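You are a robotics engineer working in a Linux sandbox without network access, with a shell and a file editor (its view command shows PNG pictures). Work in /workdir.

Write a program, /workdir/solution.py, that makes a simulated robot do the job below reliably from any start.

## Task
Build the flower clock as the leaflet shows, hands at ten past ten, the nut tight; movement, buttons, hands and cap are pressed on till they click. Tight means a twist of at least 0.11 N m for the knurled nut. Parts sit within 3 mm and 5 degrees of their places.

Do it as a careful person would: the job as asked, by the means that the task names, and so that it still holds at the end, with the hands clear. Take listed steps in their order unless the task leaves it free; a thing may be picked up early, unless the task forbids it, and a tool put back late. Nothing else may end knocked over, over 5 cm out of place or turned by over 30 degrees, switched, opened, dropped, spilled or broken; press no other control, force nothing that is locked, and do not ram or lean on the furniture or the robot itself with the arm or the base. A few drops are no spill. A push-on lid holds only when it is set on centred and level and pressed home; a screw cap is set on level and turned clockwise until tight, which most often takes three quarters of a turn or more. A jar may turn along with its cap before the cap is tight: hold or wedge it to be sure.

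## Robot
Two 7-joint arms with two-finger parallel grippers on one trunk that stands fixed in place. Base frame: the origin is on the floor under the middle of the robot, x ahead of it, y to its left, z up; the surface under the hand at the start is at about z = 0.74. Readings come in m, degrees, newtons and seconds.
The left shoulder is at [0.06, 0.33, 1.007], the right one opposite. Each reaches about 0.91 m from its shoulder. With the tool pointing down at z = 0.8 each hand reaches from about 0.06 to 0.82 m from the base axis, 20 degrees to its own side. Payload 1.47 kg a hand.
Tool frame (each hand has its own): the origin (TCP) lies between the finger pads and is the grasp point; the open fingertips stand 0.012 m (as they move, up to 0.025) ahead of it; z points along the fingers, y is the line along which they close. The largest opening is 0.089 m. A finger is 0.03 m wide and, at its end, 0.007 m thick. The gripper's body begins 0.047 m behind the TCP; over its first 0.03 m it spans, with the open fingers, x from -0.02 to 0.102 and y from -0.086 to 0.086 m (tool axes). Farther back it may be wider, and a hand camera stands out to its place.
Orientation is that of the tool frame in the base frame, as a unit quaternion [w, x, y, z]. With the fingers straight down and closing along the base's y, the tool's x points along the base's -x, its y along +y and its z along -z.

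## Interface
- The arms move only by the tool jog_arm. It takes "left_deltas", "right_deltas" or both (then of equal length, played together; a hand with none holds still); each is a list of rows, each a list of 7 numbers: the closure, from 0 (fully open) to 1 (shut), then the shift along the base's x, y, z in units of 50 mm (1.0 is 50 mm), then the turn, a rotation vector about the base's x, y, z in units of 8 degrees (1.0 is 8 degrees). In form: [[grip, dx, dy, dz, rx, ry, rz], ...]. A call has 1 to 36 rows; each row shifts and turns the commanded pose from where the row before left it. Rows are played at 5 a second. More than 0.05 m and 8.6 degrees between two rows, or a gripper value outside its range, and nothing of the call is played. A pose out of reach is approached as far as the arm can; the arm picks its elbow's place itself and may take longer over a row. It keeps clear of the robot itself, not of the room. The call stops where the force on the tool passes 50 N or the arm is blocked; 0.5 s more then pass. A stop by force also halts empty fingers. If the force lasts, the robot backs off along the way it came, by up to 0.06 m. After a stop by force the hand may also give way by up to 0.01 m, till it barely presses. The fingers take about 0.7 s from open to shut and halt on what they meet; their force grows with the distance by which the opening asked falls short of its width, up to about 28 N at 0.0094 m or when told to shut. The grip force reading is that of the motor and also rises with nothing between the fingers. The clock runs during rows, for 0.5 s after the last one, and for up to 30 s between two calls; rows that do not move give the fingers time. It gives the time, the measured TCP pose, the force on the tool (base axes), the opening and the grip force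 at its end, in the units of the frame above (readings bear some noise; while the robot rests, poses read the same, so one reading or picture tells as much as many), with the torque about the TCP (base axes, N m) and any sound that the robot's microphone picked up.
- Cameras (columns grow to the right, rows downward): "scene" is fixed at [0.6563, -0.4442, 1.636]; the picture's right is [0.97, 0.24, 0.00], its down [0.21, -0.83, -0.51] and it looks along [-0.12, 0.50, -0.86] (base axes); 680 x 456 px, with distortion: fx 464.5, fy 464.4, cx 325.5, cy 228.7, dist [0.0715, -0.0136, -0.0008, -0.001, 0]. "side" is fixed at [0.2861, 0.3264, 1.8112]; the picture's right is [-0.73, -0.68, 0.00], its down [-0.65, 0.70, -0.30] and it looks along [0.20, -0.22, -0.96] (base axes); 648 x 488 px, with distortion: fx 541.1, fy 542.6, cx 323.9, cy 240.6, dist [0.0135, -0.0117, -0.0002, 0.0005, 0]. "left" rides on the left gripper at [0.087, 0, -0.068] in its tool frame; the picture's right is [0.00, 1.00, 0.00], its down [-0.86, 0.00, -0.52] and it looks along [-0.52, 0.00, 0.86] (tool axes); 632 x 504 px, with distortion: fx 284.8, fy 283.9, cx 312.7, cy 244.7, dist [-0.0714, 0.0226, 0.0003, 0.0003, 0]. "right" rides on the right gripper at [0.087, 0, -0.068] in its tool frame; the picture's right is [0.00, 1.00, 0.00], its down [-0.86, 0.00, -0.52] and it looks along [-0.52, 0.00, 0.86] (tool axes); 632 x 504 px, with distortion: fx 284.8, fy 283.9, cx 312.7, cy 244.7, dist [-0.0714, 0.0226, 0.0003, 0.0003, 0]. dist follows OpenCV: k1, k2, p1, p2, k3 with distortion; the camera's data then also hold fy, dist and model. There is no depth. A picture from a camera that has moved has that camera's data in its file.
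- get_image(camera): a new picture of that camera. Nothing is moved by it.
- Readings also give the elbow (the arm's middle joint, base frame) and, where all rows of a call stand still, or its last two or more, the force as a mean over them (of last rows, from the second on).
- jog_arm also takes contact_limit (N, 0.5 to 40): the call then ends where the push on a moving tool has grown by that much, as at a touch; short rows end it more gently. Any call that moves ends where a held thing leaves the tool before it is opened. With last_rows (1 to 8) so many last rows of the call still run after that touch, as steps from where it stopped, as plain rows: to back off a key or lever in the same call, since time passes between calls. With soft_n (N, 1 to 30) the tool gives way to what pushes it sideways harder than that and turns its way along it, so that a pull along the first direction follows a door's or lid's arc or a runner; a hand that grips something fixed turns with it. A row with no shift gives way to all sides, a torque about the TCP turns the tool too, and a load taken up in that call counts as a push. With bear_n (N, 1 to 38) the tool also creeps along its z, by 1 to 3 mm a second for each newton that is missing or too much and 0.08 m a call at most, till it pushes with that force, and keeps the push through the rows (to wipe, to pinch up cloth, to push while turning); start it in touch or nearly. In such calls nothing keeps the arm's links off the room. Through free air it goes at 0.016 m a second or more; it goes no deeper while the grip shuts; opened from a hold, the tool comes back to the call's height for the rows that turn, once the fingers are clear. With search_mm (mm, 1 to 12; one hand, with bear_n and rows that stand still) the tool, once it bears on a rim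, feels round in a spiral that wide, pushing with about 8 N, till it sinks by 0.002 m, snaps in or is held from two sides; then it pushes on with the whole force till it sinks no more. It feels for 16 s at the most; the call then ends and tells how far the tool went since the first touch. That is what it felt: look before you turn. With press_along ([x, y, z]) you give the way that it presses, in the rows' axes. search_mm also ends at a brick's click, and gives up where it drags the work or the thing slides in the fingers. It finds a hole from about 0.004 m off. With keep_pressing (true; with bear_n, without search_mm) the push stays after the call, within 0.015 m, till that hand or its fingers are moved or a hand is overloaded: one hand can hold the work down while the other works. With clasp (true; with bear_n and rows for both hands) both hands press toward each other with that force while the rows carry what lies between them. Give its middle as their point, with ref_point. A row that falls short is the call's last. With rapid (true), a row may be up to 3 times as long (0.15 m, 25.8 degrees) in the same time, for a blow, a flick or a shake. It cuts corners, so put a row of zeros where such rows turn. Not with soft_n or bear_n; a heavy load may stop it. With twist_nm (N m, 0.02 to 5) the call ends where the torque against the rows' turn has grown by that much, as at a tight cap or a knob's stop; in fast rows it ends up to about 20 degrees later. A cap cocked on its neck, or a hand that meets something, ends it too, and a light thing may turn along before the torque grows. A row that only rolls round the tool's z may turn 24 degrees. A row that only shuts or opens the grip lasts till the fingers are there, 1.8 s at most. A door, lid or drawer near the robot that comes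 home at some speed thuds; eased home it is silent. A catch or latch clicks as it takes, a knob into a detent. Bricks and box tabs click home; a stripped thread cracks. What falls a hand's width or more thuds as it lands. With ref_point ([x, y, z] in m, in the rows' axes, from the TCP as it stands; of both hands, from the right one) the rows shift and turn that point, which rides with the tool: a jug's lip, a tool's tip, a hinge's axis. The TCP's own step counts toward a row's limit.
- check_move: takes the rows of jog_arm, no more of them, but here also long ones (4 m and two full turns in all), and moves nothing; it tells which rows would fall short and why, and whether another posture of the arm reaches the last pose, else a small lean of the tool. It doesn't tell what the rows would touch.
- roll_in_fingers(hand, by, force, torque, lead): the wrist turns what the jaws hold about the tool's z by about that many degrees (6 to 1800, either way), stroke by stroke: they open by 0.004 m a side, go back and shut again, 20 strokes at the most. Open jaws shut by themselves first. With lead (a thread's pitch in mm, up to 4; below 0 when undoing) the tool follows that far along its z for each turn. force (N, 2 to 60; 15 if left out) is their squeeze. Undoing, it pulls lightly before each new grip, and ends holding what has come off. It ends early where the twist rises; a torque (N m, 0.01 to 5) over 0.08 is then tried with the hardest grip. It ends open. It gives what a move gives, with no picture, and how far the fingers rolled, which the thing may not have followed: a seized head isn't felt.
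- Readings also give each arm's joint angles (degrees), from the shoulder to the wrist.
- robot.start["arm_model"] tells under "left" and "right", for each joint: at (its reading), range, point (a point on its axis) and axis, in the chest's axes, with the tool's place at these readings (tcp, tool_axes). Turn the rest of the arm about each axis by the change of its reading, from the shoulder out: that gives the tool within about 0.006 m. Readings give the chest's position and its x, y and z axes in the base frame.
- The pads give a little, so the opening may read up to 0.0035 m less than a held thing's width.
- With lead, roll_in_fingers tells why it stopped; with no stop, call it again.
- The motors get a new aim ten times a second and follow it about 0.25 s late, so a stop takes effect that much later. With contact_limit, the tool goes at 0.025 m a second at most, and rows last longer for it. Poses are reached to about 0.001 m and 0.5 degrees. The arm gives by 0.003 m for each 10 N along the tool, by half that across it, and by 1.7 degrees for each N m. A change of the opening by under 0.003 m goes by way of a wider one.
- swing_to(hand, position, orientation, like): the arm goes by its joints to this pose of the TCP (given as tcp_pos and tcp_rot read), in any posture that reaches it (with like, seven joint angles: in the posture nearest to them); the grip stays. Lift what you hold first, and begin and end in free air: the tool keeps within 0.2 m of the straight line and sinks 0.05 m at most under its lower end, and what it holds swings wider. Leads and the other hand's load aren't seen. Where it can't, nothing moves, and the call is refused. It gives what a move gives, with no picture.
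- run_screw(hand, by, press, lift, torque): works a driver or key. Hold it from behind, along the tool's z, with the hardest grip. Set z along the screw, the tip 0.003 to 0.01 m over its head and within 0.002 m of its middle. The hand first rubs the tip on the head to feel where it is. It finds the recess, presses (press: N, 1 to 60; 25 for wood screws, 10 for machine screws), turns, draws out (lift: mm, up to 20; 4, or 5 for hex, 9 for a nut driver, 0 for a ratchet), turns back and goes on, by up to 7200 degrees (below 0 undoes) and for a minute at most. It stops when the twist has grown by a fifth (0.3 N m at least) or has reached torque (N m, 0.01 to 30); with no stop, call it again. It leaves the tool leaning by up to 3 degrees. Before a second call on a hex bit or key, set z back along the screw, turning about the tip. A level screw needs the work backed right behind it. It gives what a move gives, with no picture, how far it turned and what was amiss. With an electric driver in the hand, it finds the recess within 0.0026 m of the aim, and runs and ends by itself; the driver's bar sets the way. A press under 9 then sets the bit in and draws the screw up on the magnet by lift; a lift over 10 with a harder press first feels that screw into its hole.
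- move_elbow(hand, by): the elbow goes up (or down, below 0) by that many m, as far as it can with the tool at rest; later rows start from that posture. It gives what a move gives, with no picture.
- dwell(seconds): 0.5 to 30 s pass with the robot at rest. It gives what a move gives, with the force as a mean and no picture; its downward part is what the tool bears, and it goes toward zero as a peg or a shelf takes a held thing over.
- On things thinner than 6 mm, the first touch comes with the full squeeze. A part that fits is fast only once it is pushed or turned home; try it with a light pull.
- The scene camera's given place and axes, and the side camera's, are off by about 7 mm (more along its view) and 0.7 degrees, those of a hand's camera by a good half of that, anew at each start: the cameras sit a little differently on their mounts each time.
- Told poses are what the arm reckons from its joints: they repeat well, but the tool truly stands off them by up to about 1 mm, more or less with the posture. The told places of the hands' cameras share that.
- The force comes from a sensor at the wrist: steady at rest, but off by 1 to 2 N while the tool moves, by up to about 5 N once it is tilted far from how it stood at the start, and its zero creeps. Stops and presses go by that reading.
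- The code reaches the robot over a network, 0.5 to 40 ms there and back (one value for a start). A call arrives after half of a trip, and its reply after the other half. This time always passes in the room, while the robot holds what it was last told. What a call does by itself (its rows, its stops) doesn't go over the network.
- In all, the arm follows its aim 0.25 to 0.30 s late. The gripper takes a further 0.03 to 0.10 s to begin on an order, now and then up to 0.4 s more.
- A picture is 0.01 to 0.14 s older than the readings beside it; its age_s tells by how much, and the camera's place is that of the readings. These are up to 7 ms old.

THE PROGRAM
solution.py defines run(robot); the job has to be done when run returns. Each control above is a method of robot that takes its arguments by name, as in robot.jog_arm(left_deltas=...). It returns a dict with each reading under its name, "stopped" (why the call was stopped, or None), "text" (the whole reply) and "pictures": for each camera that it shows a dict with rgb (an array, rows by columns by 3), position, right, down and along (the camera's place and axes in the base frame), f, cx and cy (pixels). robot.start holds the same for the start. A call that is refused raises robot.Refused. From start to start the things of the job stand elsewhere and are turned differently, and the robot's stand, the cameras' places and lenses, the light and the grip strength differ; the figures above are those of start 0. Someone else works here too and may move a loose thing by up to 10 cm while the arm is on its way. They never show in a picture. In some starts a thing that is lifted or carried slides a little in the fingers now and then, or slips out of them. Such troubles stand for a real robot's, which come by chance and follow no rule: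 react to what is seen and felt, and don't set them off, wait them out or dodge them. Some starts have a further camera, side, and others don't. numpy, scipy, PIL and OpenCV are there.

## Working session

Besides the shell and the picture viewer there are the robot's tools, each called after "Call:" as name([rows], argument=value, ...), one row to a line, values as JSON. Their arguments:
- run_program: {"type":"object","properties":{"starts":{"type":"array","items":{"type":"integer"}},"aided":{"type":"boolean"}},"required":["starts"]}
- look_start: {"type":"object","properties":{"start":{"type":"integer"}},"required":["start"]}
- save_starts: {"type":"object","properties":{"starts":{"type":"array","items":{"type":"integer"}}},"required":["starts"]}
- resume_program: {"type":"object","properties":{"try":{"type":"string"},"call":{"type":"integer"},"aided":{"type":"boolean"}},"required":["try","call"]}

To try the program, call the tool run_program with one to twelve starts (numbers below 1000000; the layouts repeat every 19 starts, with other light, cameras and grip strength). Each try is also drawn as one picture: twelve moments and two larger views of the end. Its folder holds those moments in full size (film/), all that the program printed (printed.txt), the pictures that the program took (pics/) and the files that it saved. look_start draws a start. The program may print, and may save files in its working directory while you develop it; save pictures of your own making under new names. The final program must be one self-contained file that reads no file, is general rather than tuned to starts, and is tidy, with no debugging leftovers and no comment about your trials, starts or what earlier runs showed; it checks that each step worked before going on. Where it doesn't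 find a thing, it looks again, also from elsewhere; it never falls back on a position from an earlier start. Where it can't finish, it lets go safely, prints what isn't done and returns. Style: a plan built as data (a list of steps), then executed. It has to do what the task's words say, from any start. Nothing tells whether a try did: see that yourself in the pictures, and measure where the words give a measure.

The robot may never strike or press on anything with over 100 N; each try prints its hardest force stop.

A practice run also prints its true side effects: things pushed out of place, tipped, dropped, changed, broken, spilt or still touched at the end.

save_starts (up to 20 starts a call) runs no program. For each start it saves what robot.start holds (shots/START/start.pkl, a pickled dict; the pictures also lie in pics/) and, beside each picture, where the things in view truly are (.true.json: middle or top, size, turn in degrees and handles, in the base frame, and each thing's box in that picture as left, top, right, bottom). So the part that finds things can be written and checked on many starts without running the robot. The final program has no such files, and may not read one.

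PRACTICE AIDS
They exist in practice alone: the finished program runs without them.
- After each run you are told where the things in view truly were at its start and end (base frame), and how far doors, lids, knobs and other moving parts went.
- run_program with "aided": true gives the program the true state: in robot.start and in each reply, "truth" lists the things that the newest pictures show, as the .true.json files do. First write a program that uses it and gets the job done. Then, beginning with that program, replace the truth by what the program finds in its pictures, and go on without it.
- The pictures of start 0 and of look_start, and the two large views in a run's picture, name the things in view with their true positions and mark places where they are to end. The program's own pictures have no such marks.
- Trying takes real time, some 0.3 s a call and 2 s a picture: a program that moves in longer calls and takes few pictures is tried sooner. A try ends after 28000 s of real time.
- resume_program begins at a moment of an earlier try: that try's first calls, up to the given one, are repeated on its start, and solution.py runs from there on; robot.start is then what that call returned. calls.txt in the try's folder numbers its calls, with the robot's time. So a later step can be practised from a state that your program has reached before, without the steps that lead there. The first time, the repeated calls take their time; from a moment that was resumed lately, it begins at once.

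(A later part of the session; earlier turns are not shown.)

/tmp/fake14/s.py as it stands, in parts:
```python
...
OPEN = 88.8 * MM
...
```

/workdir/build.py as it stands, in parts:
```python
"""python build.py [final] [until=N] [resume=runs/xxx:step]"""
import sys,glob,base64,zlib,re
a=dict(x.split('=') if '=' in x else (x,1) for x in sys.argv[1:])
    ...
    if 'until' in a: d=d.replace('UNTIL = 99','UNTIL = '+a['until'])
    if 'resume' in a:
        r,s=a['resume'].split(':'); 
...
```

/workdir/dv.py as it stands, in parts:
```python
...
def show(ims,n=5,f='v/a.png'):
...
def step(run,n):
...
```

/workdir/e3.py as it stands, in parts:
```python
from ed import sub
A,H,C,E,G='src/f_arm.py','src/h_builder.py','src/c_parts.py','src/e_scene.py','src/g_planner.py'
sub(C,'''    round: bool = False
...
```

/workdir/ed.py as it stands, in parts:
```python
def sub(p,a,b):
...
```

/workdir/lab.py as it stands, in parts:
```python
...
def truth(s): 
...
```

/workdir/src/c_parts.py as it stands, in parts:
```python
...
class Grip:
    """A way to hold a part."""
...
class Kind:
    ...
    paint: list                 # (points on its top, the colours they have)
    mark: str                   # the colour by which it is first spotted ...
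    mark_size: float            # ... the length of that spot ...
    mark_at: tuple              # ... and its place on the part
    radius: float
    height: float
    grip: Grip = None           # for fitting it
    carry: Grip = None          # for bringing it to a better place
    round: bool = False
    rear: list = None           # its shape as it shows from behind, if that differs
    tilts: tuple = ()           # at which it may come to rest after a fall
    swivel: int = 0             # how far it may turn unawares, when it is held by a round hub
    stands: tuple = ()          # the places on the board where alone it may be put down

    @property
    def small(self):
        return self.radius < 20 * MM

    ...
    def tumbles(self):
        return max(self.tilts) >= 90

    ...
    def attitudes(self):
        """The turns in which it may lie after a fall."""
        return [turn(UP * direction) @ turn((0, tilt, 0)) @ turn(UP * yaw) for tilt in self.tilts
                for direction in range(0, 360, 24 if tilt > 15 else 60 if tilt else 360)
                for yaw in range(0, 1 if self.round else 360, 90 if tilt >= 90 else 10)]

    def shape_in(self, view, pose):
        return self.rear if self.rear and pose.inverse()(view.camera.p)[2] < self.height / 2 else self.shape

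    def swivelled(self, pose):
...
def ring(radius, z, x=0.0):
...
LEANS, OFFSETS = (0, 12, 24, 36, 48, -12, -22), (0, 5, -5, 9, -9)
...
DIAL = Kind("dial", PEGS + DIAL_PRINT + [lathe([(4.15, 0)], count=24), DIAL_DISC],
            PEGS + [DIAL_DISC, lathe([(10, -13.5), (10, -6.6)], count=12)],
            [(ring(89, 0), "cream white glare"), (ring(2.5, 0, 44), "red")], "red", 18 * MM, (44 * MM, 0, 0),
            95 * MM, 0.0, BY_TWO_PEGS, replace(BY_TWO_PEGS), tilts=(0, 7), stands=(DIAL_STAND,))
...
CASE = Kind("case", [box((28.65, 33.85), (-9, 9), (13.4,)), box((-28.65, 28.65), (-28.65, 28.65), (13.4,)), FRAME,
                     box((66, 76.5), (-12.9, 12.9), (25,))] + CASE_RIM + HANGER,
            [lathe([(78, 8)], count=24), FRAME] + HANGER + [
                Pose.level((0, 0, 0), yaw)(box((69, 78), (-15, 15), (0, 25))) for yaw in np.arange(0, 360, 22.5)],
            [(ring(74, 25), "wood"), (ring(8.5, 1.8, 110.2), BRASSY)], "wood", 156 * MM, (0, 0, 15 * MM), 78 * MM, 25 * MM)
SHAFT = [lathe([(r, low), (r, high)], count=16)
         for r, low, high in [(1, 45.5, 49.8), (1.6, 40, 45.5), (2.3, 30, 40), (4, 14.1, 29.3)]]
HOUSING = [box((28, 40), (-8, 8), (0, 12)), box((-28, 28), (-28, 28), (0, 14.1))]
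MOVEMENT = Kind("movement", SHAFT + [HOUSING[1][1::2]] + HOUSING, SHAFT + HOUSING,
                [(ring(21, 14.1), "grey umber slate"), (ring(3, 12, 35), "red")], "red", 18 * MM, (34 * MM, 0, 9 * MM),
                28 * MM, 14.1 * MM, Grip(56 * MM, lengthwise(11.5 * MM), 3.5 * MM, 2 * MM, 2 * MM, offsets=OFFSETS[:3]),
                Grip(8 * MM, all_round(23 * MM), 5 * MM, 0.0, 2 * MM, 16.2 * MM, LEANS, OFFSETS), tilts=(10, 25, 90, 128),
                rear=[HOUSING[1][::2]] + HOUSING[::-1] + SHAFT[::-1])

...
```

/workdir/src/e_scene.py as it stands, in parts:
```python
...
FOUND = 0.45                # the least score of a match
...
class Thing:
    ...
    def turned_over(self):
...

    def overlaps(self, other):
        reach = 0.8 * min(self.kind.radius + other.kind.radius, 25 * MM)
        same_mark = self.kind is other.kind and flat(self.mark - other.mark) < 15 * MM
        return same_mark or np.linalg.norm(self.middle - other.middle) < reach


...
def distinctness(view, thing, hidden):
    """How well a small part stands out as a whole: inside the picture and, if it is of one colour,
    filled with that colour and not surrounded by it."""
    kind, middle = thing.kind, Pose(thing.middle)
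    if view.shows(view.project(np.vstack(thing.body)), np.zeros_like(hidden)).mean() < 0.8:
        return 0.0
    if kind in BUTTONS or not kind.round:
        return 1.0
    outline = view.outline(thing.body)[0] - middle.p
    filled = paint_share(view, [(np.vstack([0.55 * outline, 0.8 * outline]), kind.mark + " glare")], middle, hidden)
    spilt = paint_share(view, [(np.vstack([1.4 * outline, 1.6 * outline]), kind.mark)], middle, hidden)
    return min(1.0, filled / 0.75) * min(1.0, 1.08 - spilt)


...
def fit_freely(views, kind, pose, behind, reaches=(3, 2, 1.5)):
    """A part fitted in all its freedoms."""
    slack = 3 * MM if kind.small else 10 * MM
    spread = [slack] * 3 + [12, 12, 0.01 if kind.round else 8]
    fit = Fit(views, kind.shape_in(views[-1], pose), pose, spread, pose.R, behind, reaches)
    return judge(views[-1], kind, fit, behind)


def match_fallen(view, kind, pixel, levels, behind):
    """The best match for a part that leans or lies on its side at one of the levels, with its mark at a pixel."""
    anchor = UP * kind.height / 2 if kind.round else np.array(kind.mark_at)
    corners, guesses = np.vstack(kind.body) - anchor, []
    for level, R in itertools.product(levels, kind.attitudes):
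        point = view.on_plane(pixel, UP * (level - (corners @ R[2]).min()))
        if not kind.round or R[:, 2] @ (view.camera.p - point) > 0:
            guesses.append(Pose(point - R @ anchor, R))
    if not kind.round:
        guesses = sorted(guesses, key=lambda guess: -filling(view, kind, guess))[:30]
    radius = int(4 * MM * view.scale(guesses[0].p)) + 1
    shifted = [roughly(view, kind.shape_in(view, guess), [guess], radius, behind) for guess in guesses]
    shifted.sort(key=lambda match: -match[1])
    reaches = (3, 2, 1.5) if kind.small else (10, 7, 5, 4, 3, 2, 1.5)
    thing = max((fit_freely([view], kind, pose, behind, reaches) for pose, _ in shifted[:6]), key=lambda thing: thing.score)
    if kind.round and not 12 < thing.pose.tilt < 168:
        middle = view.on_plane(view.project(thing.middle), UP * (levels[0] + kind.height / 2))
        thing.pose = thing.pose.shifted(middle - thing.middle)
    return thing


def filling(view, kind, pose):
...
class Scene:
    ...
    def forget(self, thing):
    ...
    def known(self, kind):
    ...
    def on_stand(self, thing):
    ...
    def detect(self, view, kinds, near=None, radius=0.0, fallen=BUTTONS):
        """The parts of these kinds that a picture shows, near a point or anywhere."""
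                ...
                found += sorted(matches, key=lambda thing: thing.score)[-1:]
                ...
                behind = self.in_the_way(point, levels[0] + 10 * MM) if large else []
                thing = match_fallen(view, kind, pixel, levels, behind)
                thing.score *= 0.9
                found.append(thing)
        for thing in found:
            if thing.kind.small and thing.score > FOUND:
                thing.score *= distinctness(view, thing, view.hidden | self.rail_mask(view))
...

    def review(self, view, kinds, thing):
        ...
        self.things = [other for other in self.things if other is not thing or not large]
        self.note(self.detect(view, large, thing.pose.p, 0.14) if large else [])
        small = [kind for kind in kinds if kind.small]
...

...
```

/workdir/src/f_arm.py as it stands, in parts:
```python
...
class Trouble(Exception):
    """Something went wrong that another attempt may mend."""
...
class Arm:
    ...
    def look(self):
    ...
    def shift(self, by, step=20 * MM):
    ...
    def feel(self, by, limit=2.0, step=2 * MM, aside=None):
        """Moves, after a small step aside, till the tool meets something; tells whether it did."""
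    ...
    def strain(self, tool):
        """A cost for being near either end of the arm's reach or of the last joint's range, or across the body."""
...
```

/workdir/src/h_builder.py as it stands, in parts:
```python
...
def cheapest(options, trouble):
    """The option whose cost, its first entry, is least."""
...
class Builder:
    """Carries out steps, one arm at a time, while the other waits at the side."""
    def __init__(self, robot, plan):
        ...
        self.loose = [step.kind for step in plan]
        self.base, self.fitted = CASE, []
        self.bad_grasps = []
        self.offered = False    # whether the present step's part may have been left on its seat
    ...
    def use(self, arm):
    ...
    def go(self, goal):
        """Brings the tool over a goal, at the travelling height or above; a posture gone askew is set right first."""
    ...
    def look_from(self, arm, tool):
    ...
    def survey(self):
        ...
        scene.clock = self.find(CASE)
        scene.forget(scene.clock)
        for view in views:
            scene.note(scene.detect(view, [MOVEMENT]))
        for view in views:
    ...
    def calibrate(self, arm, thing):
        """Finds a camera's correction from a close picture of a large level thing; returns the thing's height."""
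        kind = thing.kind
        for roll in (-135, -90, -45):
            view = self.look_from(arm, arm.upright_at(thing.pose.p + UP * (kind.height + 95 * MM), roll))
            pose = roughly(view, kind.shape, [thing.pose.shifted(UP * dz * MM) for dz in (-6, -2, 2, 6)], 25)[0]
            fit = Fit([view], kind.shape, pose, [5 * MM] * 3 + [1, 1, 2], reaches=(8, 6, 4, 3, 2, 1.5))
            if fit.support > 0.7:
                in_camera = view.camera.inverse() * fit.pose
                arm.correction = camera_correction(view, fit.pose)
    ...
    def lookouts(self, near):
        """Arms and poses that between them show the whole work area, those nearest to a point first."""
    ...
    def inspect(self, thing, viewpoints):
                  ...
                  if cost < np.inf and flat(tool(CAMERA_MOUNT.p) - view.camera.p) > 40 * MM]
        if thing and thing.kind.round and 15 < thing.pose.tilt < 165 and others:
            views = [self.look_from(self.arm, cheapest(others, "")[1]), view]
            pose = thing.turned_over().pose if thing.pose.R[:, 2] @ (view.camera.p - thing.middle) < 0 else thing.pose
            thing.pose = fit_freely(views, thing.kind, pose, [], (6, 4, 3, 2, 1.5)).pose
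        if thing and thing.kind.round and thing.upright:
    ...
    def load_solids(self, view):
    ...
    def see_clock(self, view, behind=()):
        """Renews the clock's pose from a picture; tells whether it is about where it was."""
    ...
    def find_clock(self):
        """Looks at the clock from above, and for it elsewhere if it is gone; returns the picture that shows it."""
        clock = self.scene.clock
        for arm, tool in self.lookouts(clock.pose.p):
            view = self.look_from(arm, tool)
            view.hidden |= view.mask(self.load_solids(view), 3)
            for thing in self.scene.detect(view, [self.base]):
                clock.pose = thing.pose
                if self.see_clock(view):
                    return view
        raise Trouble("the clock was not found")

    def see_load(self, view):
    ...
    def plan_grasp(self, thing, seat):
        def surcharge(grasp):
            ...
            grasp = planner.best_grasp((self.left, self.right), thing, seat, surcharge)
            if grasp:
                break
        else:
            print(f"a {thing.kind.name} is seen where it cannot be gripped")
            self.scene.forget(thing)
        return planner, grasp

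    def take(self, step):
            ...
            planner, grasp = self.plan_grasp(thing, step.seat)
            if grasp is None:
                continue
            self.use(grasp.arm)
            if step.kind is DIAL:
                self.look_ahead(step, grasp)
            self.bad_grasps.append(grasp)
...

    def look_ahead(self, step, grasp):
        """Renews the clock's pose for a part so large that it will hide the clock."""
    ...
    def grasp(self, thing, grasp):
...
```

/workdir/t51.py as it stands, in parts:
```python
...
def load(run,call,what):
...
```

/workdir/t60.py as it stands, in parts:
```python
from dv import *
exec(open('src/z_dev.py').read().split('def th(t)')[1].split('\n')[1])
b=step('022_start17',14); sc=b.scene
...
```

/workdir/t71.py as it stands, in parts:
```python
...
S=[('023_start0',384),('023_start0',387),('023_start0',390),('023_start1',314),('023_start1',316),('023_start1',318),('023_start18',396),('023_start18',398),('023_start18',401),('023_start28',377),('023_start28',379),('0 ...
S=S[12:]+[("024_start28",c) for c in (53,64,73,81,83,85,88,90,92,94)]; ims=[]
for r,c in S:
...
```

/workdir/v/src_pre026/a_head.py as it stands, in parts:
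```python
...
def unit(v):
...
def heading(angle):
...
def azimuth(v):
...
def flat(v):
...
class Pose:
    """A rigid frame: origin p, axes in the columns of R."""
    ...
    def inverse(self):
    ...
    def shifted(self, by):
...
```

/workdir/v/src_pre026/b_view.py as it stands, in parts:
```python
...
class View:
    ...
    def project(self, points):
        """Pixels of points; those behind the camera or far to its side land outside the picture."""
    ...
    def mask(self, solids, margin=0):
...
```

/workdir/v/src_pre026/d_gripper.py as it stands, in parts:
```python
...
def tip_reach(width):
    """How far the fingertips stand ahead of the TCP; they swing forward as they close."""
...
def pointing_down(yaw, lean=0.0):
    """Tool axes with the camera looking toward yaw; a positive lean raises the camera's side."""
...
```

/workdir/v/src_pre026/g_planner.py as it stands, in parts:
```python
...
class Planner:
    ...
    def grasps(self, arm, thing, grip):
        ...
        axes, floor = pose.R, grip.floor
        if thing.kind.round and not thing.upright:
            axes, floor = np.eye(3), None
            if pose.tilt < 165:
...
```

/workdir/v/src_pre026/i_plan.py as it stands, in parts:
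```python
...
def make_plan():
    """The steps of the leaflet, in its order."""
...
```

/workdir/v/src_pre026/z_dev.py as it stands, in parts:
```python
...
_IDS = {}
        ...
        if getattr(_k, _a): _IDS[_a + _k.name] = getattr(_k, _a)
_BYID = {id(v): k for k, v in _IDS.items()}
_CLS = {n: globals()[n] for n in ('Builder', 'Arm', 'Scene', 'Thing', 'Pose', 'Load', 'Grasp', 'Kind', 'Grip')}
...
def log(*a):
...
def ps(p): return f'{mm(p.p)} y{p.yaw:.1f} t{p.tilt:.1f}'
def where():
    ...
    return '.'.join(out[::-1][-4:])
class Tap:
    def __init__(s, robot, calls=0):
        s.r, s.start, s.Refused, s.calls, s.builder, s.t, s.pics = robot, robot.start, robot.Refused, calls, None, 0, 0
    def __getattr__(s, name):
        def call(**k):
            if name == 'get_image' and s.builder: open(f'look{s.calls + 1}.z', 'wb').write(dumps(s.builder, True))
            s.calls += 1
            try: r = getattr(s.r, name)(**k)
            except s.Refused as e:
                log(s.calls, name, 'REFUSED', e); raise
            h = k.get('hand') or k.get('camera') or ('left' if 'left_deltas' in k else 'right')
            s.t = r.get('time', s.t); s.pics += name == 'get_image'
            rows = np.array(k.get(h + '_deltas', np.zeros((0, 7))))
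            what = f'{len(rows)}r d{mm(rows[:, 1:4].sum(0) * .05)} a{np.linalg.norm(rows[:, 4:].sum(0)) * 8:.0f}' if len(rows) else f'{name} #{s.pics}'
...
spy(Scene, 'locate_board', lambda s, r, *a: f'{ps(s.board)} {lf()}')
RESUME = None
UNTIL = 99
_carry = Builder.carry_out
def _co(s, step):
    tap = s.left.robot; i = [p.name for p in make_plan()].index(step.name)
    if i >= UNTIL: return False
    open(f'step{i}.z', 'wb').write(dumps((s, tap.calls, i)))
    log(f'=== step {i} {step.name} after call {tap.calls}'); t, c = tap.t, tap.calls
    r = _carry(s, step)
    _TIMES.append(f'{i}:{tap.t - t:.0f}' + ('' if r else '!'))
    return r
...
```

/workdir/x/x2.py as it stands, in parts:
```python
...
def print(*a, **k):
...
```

```bash
cd /workdir && cat > e4.py <<'EOF'
from ed import sub
A,H,C,E,G='src/f_arm.py','src/h_builder.py','src/c_parts.py','src/e_scene.py','src/g_planner.py'
sub(C,'[(ring(21, 14.1), "grey umber slate"), (ring(3, 12, 35), "red")]','[(ring(20, 9), "grey umber slate"), (ring(2.5, 9, 36.5), "red")]')
sub(C,'''                for direction in range(0, 360, 24 if tilt > 15 else 60 if tilt else 360)''','''                for direction in range(0, 360, 360 if tilt == 0 else 24 if self.round else 60 if tilt < 90 else 12)''')
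sub(E,'''[:30]
    radius = int(4 * MM''','''[:60]
    radius = int((4 if kind.small else 6) * MM''')
EOF
PYTHONPATH=. python e4.py; sed -i 's/(53,64,73,81,83,85,88,90,92,94)/(53,73,80,86,89,93,97,100,102,104)/' t71.py; python t71.py | sed 's/\[(\[0.516.*108.0)\]//'
```

```text
024_start28 61  [('(502.5 46.6 778.6) y18.1 t126.1', np.float64(0.72), [0.79, 1.0, 1.0, -0.01])] 0.6s
024_start28 69  [('(504.2 46.6 781.9) y19.6 t127.1', np.float64(0.66), [0.73, 0.75, 1.0, 0.09])] 0.5s
024_start28 77  [('(502.3 46.7 779.2) y17.8 t126.1', np.float64(0.6), [0.9, 0.5, 1.0, 0.07])] 0.5s
024_start28 66  [('(490.7 48.8 790.4) y20.2 t124.0', np.float64(0.63), [0.7, 0.94, 1.0, -0.29])] 0.5s
024_start28 55  [('(506.9 34.8 768.4) y17.4 t51.2', np.float64(0.78), [0.87, 1.0, 1.0, 0.09])] 0.6s
024_start28 57  [('(493.4 39.2 777.0) y20.1 t131.2', np.float64(0.51), [0.57, 1.0, 1.0, 0.13])] 0.9s
024_start28 53  [('(507.6 33.5 763.8) y18.8 t47.2', np.float64(0.75), [0.83, 1.0, 1.0, 0.21])] 0.6s
024_start28 73  [] 0.4s
024_start28 80  [] 0.7s
024_start28 86  [] 0.6s
024_start28 89  [] 0.0s
024_start28 93  [] 0.7s
024_start28 97  [] 0.5s
024_start28 100  [] 0.8s
024_start28 102  [] 1.1s
024_start28 104  [] 0.5s
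```

```bash
cd /workdir && cat > e5.py <<'EOF'
from ed import sub
A,H,C,E,G='src/f_arm.py','src/h_builder.py','src/c_parts.py','src/e_scene.py','src/g_planner.py'
sub(C,'''    round: bool = False
    rear:''','''    edgewise: tuple = ()        # for setting it upright when it lies on an edge
    round: bool = False
    rear:''')
sub(C,'''    def shape_in(self, view, pose):
        return self.rear if self.rear and pose.inverse()(view.camera.p)[2] < self.height / 2 else self.shape
''','''    def shape_in(self, views, pose):
        from_behind = any(pose.inverse()(view.camera.p)[2] < self.height / 2 for view in views)
        return self.rear if self.rear and from_behind else self.shape
''')
sub(C,'''tilts=(10, 25, 90, 128),
                rear=[HOUSING[1][::2]] + HOUSING[::-1] + SHAFT[::-1])''','''
                [Grip(width * MM, [((x * MM, 0, 7 * MM), yaw)], 12 * MM, 5 * MM, 2 * MM, None, LEANS)
                 for width, x, yaw in [(56, 0, 0), (68, 6, 90)]],
                rear=HOUSING[::-1] + SHAFT[::-1], tilts=(10, 25, 90, 128))''')
sub(C,'''        return max(self.tilts) >= 90''','''        return 90 in self.tilts''')
sub(E,'kind.shape_in(views[-1], pose)','kind.shape_in(views, pose)')
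sub(E,'kind.shape_in(view, guess)','kind.shape_in([view], guess)')
sub(E,'''        thing.pose = thing.pose.shifted(middle - thing.middle)
    return thing
''','''        thing.pose = thing.pose.shifted(middle - thing.middle)
    thing.score *= 0.9 if kind.round or kind is DIAL or thing.pose.tilt > 6 else 0.0
    return thing
''')
sub(E,'''                thing = match_fallen(view, kind, pixel, levels, behind)
                thing.score *= 0.9
                found.append(thing)
''','''                found.append(match_fallen(view, kind, pixel, levels, behind))
''')
sub(E,'''            if thing.kind.small and thing.score > FOUND:''','''            if thing.kind not in (DIAL, CASE) and thing.score > FOUND:''')
sub(E,'''    """How well a small part stands out''','''    """How well a part stands out''')
sub(E,'''self.detect(view, large, thing.pose.p, 0.14) if large''','''self.detect(view, large, thing.pose.p, 0.14, large) if large''')
sub(G,'''        if thing.kind.round and not thing.upright:
            axes''','''        if thing.kind.round and not thing.upright or grip in thing.kind.edgewise:
            axes''')
sub(G,'''        kind = thing.kind
        options = [(cost + surcharge(grasp) + 18 * (grip is kind.carry), grasp)
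                   for grip in [kind.grip] * thing.upright + [kind.carry]
                   for arm''','''        kind = thing.kind
        ready = thing.upright and (not kind.stands or self.scene.on_stand(thing))
        grips = [kind.grip] * ready + [kind.carry]
        if thing.pose.tilt > 45 and not kind.round:
            grips = [grip for grip in kind.edgewise if abs(thing.pose.R[2] @ heading(grip.sites[0][1] + 90)) < 0.35]
        options = [(cost + surcharge(grasp) + 18 * (grip is not kind.grip), grasp)
                   for grip in grips for arm''')
sub(H,'''        if thing and thing.kind.round and 15 < thing.pose.tilt < 165 and others:
            views = [self.look_from(self.arm, cheapest(others, "")[1]), view]
            pose = thing.turned_over().pose if thing.pose.R[:, 2] @ (view.camera.p - thing.middle) < 0 else thing.pose
''','''        if thing and 15 < thing.pose.tilt < 165 and others:
            views = [self.look_from(self.arm, cheapest(others, "")[1]), view]
            back_shows = thing.pose.R[:, 2] @ (view.camera.p - thing.middle) < 0
            pose = thing.turned_over().pose if thing.kind.round and back_shows else thing.pose
''')
sub(H,'''        """Looks at the clock from above, and for it elsewhere if it is gone; returns the picture that shows it."""
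        clock = self.scene.clock
        for arm, tool in self.lookouts(clock.pose.p):
            view = self.look_from(arm, tool)
            view.hidden |= view.mask(self.load_solids(view), 3)
            for thing in self.scene.detect(view, [self.base]):
                clock.pose = thing.pose
                if self.see_clock(view):
                    return view
        raise Trouble("the clock was not found")
''','''        """Looks for the clock from above, unless the loose dial covers it; returns the last picture."""
        scene, clock = self.scene, self.scene.clock
        for arm, tool in self.lookouts(clock.pose.p):
            view = self.look_from(arm, tool)
            view.hidden |= view.mask(self.load_solids(view), 3)
            for thing in scene.detect(view, [self.base]):
                before, clock.pose = clock.pose, thing.pose
                if self.see_clock(view):
                    return view
                clock.pose = before
            dials = scene.detect(view, [DIAL], fallen=[DIAL]) if DIAL in self.loose else []
            if any(flat(dial.pose.p - clock.pose.p) < DIAL.radius + CASE.radius for dial in dials):
                return view
        raise Trouble("the clock was not found")
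''')
sub(H,'''            if step.kind is DIAL:
                self.look_ahead''','''            if grasp.load.grip is DIAL.grip:
                self.look_ahead''')
sub(H,'''            if grasp:
                break
        else:
            print(f"a {thing.kind.name} is seen where it cannot be gripped")
            self.scene.forget(thing)
        return planner, grasp
''','''            if grasp:
                break
        return planner, grasp
''')
sub(H,'''            if grasp is None:
                continue
''','''            if grasp is None:
                self.free(thing)
                continue
''')
sub(H,'''    def look_ahead(self''','''    def free(self, thing):
        """Takes a closer look at a thing that cannot be gripped; if it lies under the dial's rim, the clock is
        pushed a little away from it. Otherwise it is left out of account."""
        scene, clock = self.scene, self.scene.clock
        away = unit((clock.pose.p - thing.pose.p) * (1, 1, 0))
        need = DIAL.radius + 24 * MM - flat(clock.pose.p - thing.pose.p)
        under_rim = self.base is DIAL and need > 5 * MM and thing.pose.p[2] < clock.pose.p[2] - 10 * MM
        if under_rim and not thing.doubtful and flat(clock.pose.p + away * need - self.clock_home) < 42 * MM:
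            self.push((clock.pose.p - away * DIAL.radius) - UP * 12 * MM, away * need)
            self.find_clock()
        else:
            scene.forget(thing)

    def push(self, point, by):
        """Pushes with the back of a finger, whose tip is at a point."""
        start, yaw = point - unit(by) * 12 * MM + UP * tip_reach(0), azimuth(by)
        tools = [Pose(start, pointing_down(yaw + side, lean)) for side in (90, -90) for lean in (0,)]
        options = [(arm.strain(tool) + arm.strain(tool.shifted(by)) + 3 * (arm is not self.arm), arm, tool)
                   for arm in (self.left, self.right) for tool in tools]
        _, arm, tool = cheapest(options, "the place to push from cannot be reached")
        self.use(arm)
        arm.opening = 0.0
        self.go(tool)
        if arm.feel(tool.p - arm.pose.p, step=4 * MM):
            raise Trouble("the fingers met something")
        arm.feel(by + unit(by) * 5 * MM, 8, step=3 * MM)
        arm.shift(-unit(by) * 4 * MM)

    def look_ahead(self''')
sub(H,'''        scene.forget(scene.clock)
''','''        scene.forget(scene.clock)
        self.clock_home = scene.clock.pose.p
''')
sub(H,'''        self.base, self.fitted = CASE, []
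''','''        self.base, self.fitted, self.clock_home = CASE, [], None
''')
sub('src/z_dev.py','''_BYID = {''','''for _i, _g in enumerate(MOVEMENT.edgewise): _IDS[f'edge{_i}'] = _g
_BYID = {''')
EOF
PYTHONPATH=. python e5.py; python t71.py | sed 's/\[(\[0.516.*108.0)\]//' | head -7; cat t57.py; time python t57.py 021 022 | tail -30
```

```text
024_start28 61  [('(502.7 45.9 779.0) y18.3 t128.2', np.float64(0.89), [0.99, 1.0, 1.0, 0.01])] 0.6s
024_start28 69  [] 0.4s
024_start28 77  [('(502.8 46.2 779.3) y18.2 t127.9', np.float64(0.62), [1.0, 0.44, 1.0, 0.02])] 0.4s
024_start28 66  [('(497.0 48.9 789.7) y13.8 t130.5', np.float64(0.75), [0.83, 1.0, 1.0, 0.14])] 0.5s
024_start28 55  [] 0.6s
024_start28 57  [('(518.8 39.1 784.8) y-81.1 t93.6', np.float64(0.69), [0.76, 1.0, 1.0, -0.09])] 0.9s
024_start28 53  [] 0.6s
# survey regression: what the survey pictures of past runs give with the present code
from dv import *
from multiprocessing import Pool
import sys,collections
def one(run):
    b0=step(run,0); sc=b0.scene; refix(sc)
    ls=[l.split(None,1) for l in open(f'runs/{run}/log.txt') if 'get_image' in l]
    vs=[]
    for c,w in ls:
        if 'survey' in w:
            v=look(run,int(c))[1]; vs.append(HandView(v.picture,v.width,(b0.left if w[0]=='l' else b0.right).correction))
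    t0=time.process_time(); sc.things=[]
    big=[[(t.kind.name[0],round(t.score,2)) for t in sc.detect(v,[DIAL,CASE])] for v in vs[:6]]
    sc.things=[t for t in step(run,0).scene.things if t.kind is DIAL]
    mv=[]
    for v in vs[:6]:
        d=sc.detect(v,[MOVEMENT]); sc.note(d); mv+=[round(t.score,2) for t in d]
    for v in vs[:6]: sc.note(sc.detect(v,b0.small_kinds()))
    have=collections.Counter(t.kind.name for t in sc.things); want=collections.Counter(s.kind.name for s in make_plan())
    # close views of the movement
    cl=[]
    for c,w in [x for x in ls if 'inspect' in x[1]][:1]:
        b,v=look(run,int(c)); b.scene.things=[]; cl+=[round(t.score,2) for t in b.scene.detect(v,[MOVEMENT])]
    return f'{run} {time.process_time()-t0:.0f}s d{sum(x[0]=="d" for y in big for x in y)} c{sum(x[0]=="c" for y in big for x in y)} mv {[float(x) for x in mv]} close {[float(x) for x in cl]} missing {dict(want-have)} extra {dict(have-want)}'
if __name__=='__main__':
    with Pool(2) as p: print('\n'.join(p.map(one,[d[5:] for a in sys.argv[1:] for d in sorted(glob.glob(f'runs/{a}_*'))],1)))
021_start10 4s d3 c3 mv [0.89, 0.85, 0.91] close [0.79] missing {} extra {}
021_start11 5s d1 c2 mv [0.79, 0.76] close [] missing {} extra {'rubber washer': 1}
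021_start12 5s d2 c2 mv [0.85, 0.87, 0.83, 0.85] close [0.73] missing {} extra {'yellow button': 1}
021_start14 5s d3 c1 mv [0.9, 0.85, 0.93, 0.92] close [0.71] missing {} extra {'rubber washer': 1}
021_start16 6s d4 c3 mv [0.86, 0.97, 0.9] close [0.86] missing {} extra {}
021_start6 6s d2 c2 mv [0.68, 0.89] close [0.9] missing {} extra {'rubber washer': 1}
021_start8 4s d2 c2 mv [0.87, 0.94, 0.96, 0.92] close [0.84] missing {} extra {'rubber washer': 3}
021_start9 5s d3 c3 mv [0.88, 0.92, 0.94] close [0.77] missing {} extra {}
022_start13 5s d2 c2 mv [0.9, 0.9, 0.83, 0.89] close [0.77] missing {} extra {'yellow button': 1}
022_start15 5s d3 c2 mv [0.92, 0.88] close [0.74] missing {} extra {'yellow button': 1, 'minute hand': 2}
022_start17 4s d1 c2 mv [0.9, 0.94, 0.95] close [0.73] missing {'yellow button': 1} extra {'cap': 1}
022_start18 5s d2 c2 mv [0.9, 0.94, 0.88] close [0.8] missing {} extra {'rubber washer': 1}
022_start20 4s d2 c2 mv [0.95, 0.92, 0.88] close [0.84] missing {} extra {'rubber washer': 1}
022_start21 4s d3 c1 mv [0.89, 0.92, 0.89] close [0.73] missing {'pink button': 1} extra {}
022_start22 4s d1 c2 mv [0.9, 0.98, 0.94, 0.93] close [0.84] missing {} extra {}
022_start23 5s d2 c2 mv [0.88, 0.94, 0.91] close [0.77] missing {} extra {'rubber washer': 3}
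022_start24 6s d2 c3 mv [0.8, 0.85, 0.92, 0.85] close [0.78] missing {} extra {}
022_start26 5s d2 c2 mv [0.87, 0.94, 0.89] close [0.74] missing {} extra {'rubber washer': 1}
022_start27 4s d2 c2 mv [0.81, 0.85, 0.92, 0.8] close [0.8] missing {} extra {'rubber washer': 1}
022_start28 5s d3 c3 mv [0.91, 0.93, 0.94] close [0.75] missing {} extra {}
real	0m52.415s
user	1m38.414s
sys	0m0.622s
```

```bash
cd /workdir && cat > e6.py <<'EOF'
from ed import sub
A,H,C,E,G='src/f_arm.py','src/h_builder.py','src/c_parts.py','src/e_scene.py','src/g_planner.py'
sub(H,'''            views = [self.look_from(self.arm, cheapest(others, "")[1]), view]
            back_shows = thing.pose.R[:, 2] @ (view.camera.p - thing.middle) < 0
            pose = thing.turned_over().pose if thing.kind.round and back_shows else thing.pose
            thing.pose = fit_freely(views, thing.kind, pose, [], (6, 4, 3, 2, 1.5)).pose
''','''            kind, second = thing.kind, self.look_from(self.arm, cheapest(others, "")[1])
            guesses = [thing] + self.scene.detect(second, [kind], thing.middle, 0.0, [kind])
            guesses = [guess.facing(view) if kind.round else guess for guess in guesses]
            fits = [fit_freely([second, view], kind, guess.pose, [], (6, 4, 3, 2, 1.5)) for guess in guesses]
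            thing.pose = max(fits, key=lambda fit: fit.score).pose
''')
sub(E,'''    def overlaps(self''','''    def facing(self, view):
        return self if self.pose.R[:, 2] @ (view.camera.p - self.middle) > 0 else self.turned_over()

    def overlaps(self''')
sub('src/z_dev.py','''            s.calls += 1
''','''            s.calls += 1
            if name == 'jog_arm' and s.drop is not None and where().endswith('travel'):
                key = [x for x in k if x.endswith('deltas')][0]; rr = [list(x) for x in k[key]]
                n = int(s.drop * (len(rr) - 3)) + 2; rr = rr[:n + 3]; s.drop = None
                for x in rr[n:]: x[0] = max(1 - (s.builder.arm.width + .016) / OPEN, 0)
                k[key] = rr; log('   INJECT drop at row', n)
''')
sub('src/z_dev.py','''class Tap:
''','''class Tap:
    drop = None
''')
sub('src/z_dev.py','''RESUME = None
''','''RESUME = None
INJECT = {}
_bring = Builder.bring
def _br(s, step):
    tap = s.left.robot; i = [p.name for p in make_plan()].index(step.name)
    rng = np.random.default_rng(int(abs(s.scene.board.p[:2]).sum() * 1e7) + i)
    if rng.random() < INJECT.pop(i, 0): tap.drop = rng.uniform(*INJECT.get('at', (0, 1))); print('inject', i, end=' ')
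    return _bring(s, step)
Builder.bring = _br
''')
sub('build.py','''    if 'resume' in a:''','''    if 'inject' in a: d=d.replace('INJECT = {}','INJECT = {'+a['inject']+'}')
    if 'resume' in a:''')
EOF
PYTHONPATH=. python e6.py; cat > t73.py <<'EOF'
from dv import *
r='021_start11'
c=[int(l.split()[0]) for l in open(f'runs/{r}/log.txt') if 'get_image' in l and 'inspect' in l][0]
b,v=look(r,c); t=b.scene.known(MOVEMENT)[0]; print(c,ps(t.pose),v.project(t.pose.p)); show([cv2.resize(v.rgb,(316,252))])
EOF
python t73.py; W=170 ./L 021_start11 "=== step 0" 0 5; for s in 3 8; do python fake.py $s until=7 slip=0.01 | tail -8; done
```

```text
25 (885.2 -272.7 739.7) y128.0 t0.0 [309.16 295.92]
=== step 0 movement after call 21
 plan_grasp: movement (885.2 -272.7 739.7) y128.0 t0.0 s0.82: right CARRY (877.7 -271.8 782.9) yaw 173 lean 36 in(-19.3 -0.0 39.4) ground True play 0.006
22 48s l use.park.swing.travel 2r d(0.0 0.0 36.1) -> (649.8 362.2 910.7) F[0.2,0.1,-0.1] w88.8 g0.0 q9,-132 
23 52s l use.park.swing.swing swing_to #8 -> (339.9 469.9 1000.0) F[0.0,-0.1,0.0] w88.8 g0.0 q0,0 
24 56s r travel 17r d(537.7 198.1 -156.8) a41 -> (877.1 -271.5 842.8) F[0.3,0.5,-0.2] Tz-0.04 w19.7 g0.1 q10,31 
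 inspect: movement (885.2 -272.7 739.7) y128.0 t0.0 s0.82 -> None
true board [0.65 0.07 0.75]
  FAKE slip movement
movement: the part slipped out of the fingers
  FAKE slip purple button
purple button at 12: the part slipped out of the fingers
Not done: pink button at 2, blue button at 3, purple button at 4, yellow button at 5, pink button at 6, blue button at 7, purple button at 8, yellow button at 9, pink button at 10, blue button at 11, hour hand, minute hand, cap
sim 551s real 38s cpu 38s calls 344 pics 80 0:218 1:37 2:20 3:36 4:123 5:55 6:25
fast 3 thread -0.08
movement: the fingers met something over the movement
movement: the fingers met something over the movement
movement: the fingers met something over the movement
movement: the fingers met something over the movement
movement: the fingers met something over the movement
Not done: movement, rubber washer, dial, brass washer, nut, purple button at 12, yellow button at 1, pink button at 2, blue button at 3, purple button at 4, yellow button at 5, pink button at 6, blue button at 7, purple button at 8, yellow button at 9, pink button at 10, blue button at 11, hour hand, minute hand, cap
sim 459s real 53s cpu 54s calls 274 pics 96 0:422!
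fast 0 thread 4.5
```

```bash
cd /workdir && grep -v get_image /tmp/fake8/log.txt | grep -A22 "=== step 0" | cut -c1-190; python - <<'EOF'
from lab import *
print([t for t in truth(8) if 'move' in t['name']])
EOF
```

```text
=== step 0 movement after call 21
   plan_grasp 0.1s: movement (666.2 -113.2 750.7) y-157.1 t0.0 s0.85: right grip (666.2 -113.2 780.2) yaw -157 lean 0 in(0.0 0.0 29.5) ground False play 0.006
22 32s l use.park.swing.travel 2r d(0.0 0.0 32.6) a0  -> (602.8 319.5 910.0) F[0, 0, 0.0] Tz0 w88.8 g0.2 q0,-135  
23 35s l use.park.swing.swing swing_to #8  -> (341.0 469.3 1000.0) F[0, 0, 0.0] Tz0 w88.8 g0.2 q0,0  
24 38s r inspect.look_from.go.travel 14r d(326.1 356.9 -155.4) a49  -> (667.1 -113.8 844.6) F[0, 0, 0.0] Tz0 w88.8 g0.2 q0,-3  
   inspect 0.2s: movement (666.2 -113.2 750.7) y-157.1 t0.0 s0.85 -> movement (669.7 -113.0 751.5) y-156.8 t0.0 s0.92
   plan_grasp 0.1s: movement (669.7 -113.0 751.5) y-156.8 t0.0 s0.92: right grip (669.7 -113.0 781.0) yaw -157 lean 0 in(0.0 0.0 29.5) ground False play 0.006
26 39s r take.grasp.go.travel 2r d(3.6 0.2 -1.4) a0  -> (670.7 -113.7 843.3) F[0, 0, 0.0] Tz0 w68.0 g0.2 q0,-4  
27 41s r take.grasp.move 4r d(-0.0 0.0 -48.2) a0  -> (670.6 -113.6 795.0) F[0, 0, 0.0] Tz0 w68.0 g0.2 q0,-4  
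28 43s r take.grasp.feel 9r d(0.0 0.0 -14.0) a0 {'contact_limit': 2.0} -> (670.6 -113.6 781.0) F[0, 0, 0.0] Tz0 w68.0 g0.2 q0,-4  
29 44s r take.grasp.close_on 1r d(0.0 0.0 0.0) a0  -> (670.6 -113.6 781.0) F[0, 0, 0.0] Tz0 w55.5 g25 q0,-4  
30 49s r _br.bring.go.travel 26r d(-78.5 133.0 67.2) a157  -> (592.1 19.4 848.2) F[0, 0, 0.0] Tz0 w0.0 g0.2 q0,-147  
31 50s r let_go.open_to 1r d(0.0 0.0 0.0) a0  -> (592.1 19.4 848.2) F[0, 0, 0.0] Tz0 w8.0 g0.2 q0,-147  
32 51s r let_go.go.travel 1r d(0.0 0.0 0.0) a0  -> (592.1 19.4 848.2) F[0, 0, 0.0] Tz0 w8.0 g0.2 q0,-147  
33 52s r find_clock.look_from.go.travel 5r d(37.1 -0.2 102.5) a29  -> (629.2 19.1 950.7) F[0, 0, 0.0] Tz0 w88.8 g0.2 q0,-120  
   see_clock 0.0s: True (591.2 20.3 751.6) y0.3 t0.1 [sup 0.85 n922 b-0.13]
35 56s r look_from.go.travel 17r d(-37.0 0.4 -107.4) a118  -> (592.2 19.6 843.3) F[0, 0, 0.0] Tz0 w88.8 g0.2 q0,0  
37 57s r on_seat.go.travel 1r d(0.0 0.0 0.0) a0  -> (592.2 19.6 843.3) F[0, 0, 0.0] Tz0 w88.8 g0.2 q0,0  
   see_clock 0.0s: True (592.3 20.5 750.1) y0.3 t0.1 [sup 0.90 n923 b0.02]
   seen_at 0.0s: movement (591.4 20.5 756.6) y0.3 t0.1 s0.08 miss (-1.0 -0.0 -2.5) y0.0 t0.0 [sup 0.33 n356 b0.04]
   seen_at 0.0s: movement (591.4 20.4 756.8) y0.4 t0.1 s0.08 miss (-0.9 -0.0 -2.3) y0.1 t0.0 [sup 0.33 n357 b0.08]
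   seen_at 0.0s: movement (593.5 21.4 765.1) y0.1 t0.1 s0.05 miss (1.1 0.9 6.0) y-0.1 t0.0 [sup 0.20 n377 b0.30]
   seen_at 0.0s: movement (594.0 21.5 767.4) y0.1 t0.1 s0.05 miss (1.7 1.0 8.3) y-0.1 t0.0 [sup 0.21 n385 b0.55]
[{'name': 'clock movement', 'centre': [0.663, -0.116, 0.774], 'size': [0.056, 0.068, 0.05], 'yaw': 113.0, 'tilt': 0, 'foot_top_z': [0.749, 0.799], 'box': [93, 253, 143, 292]}]
```

```bash
cd /workdir && python build.py until=3 inject=0:1,2:1
```

```text
2056 lines
```

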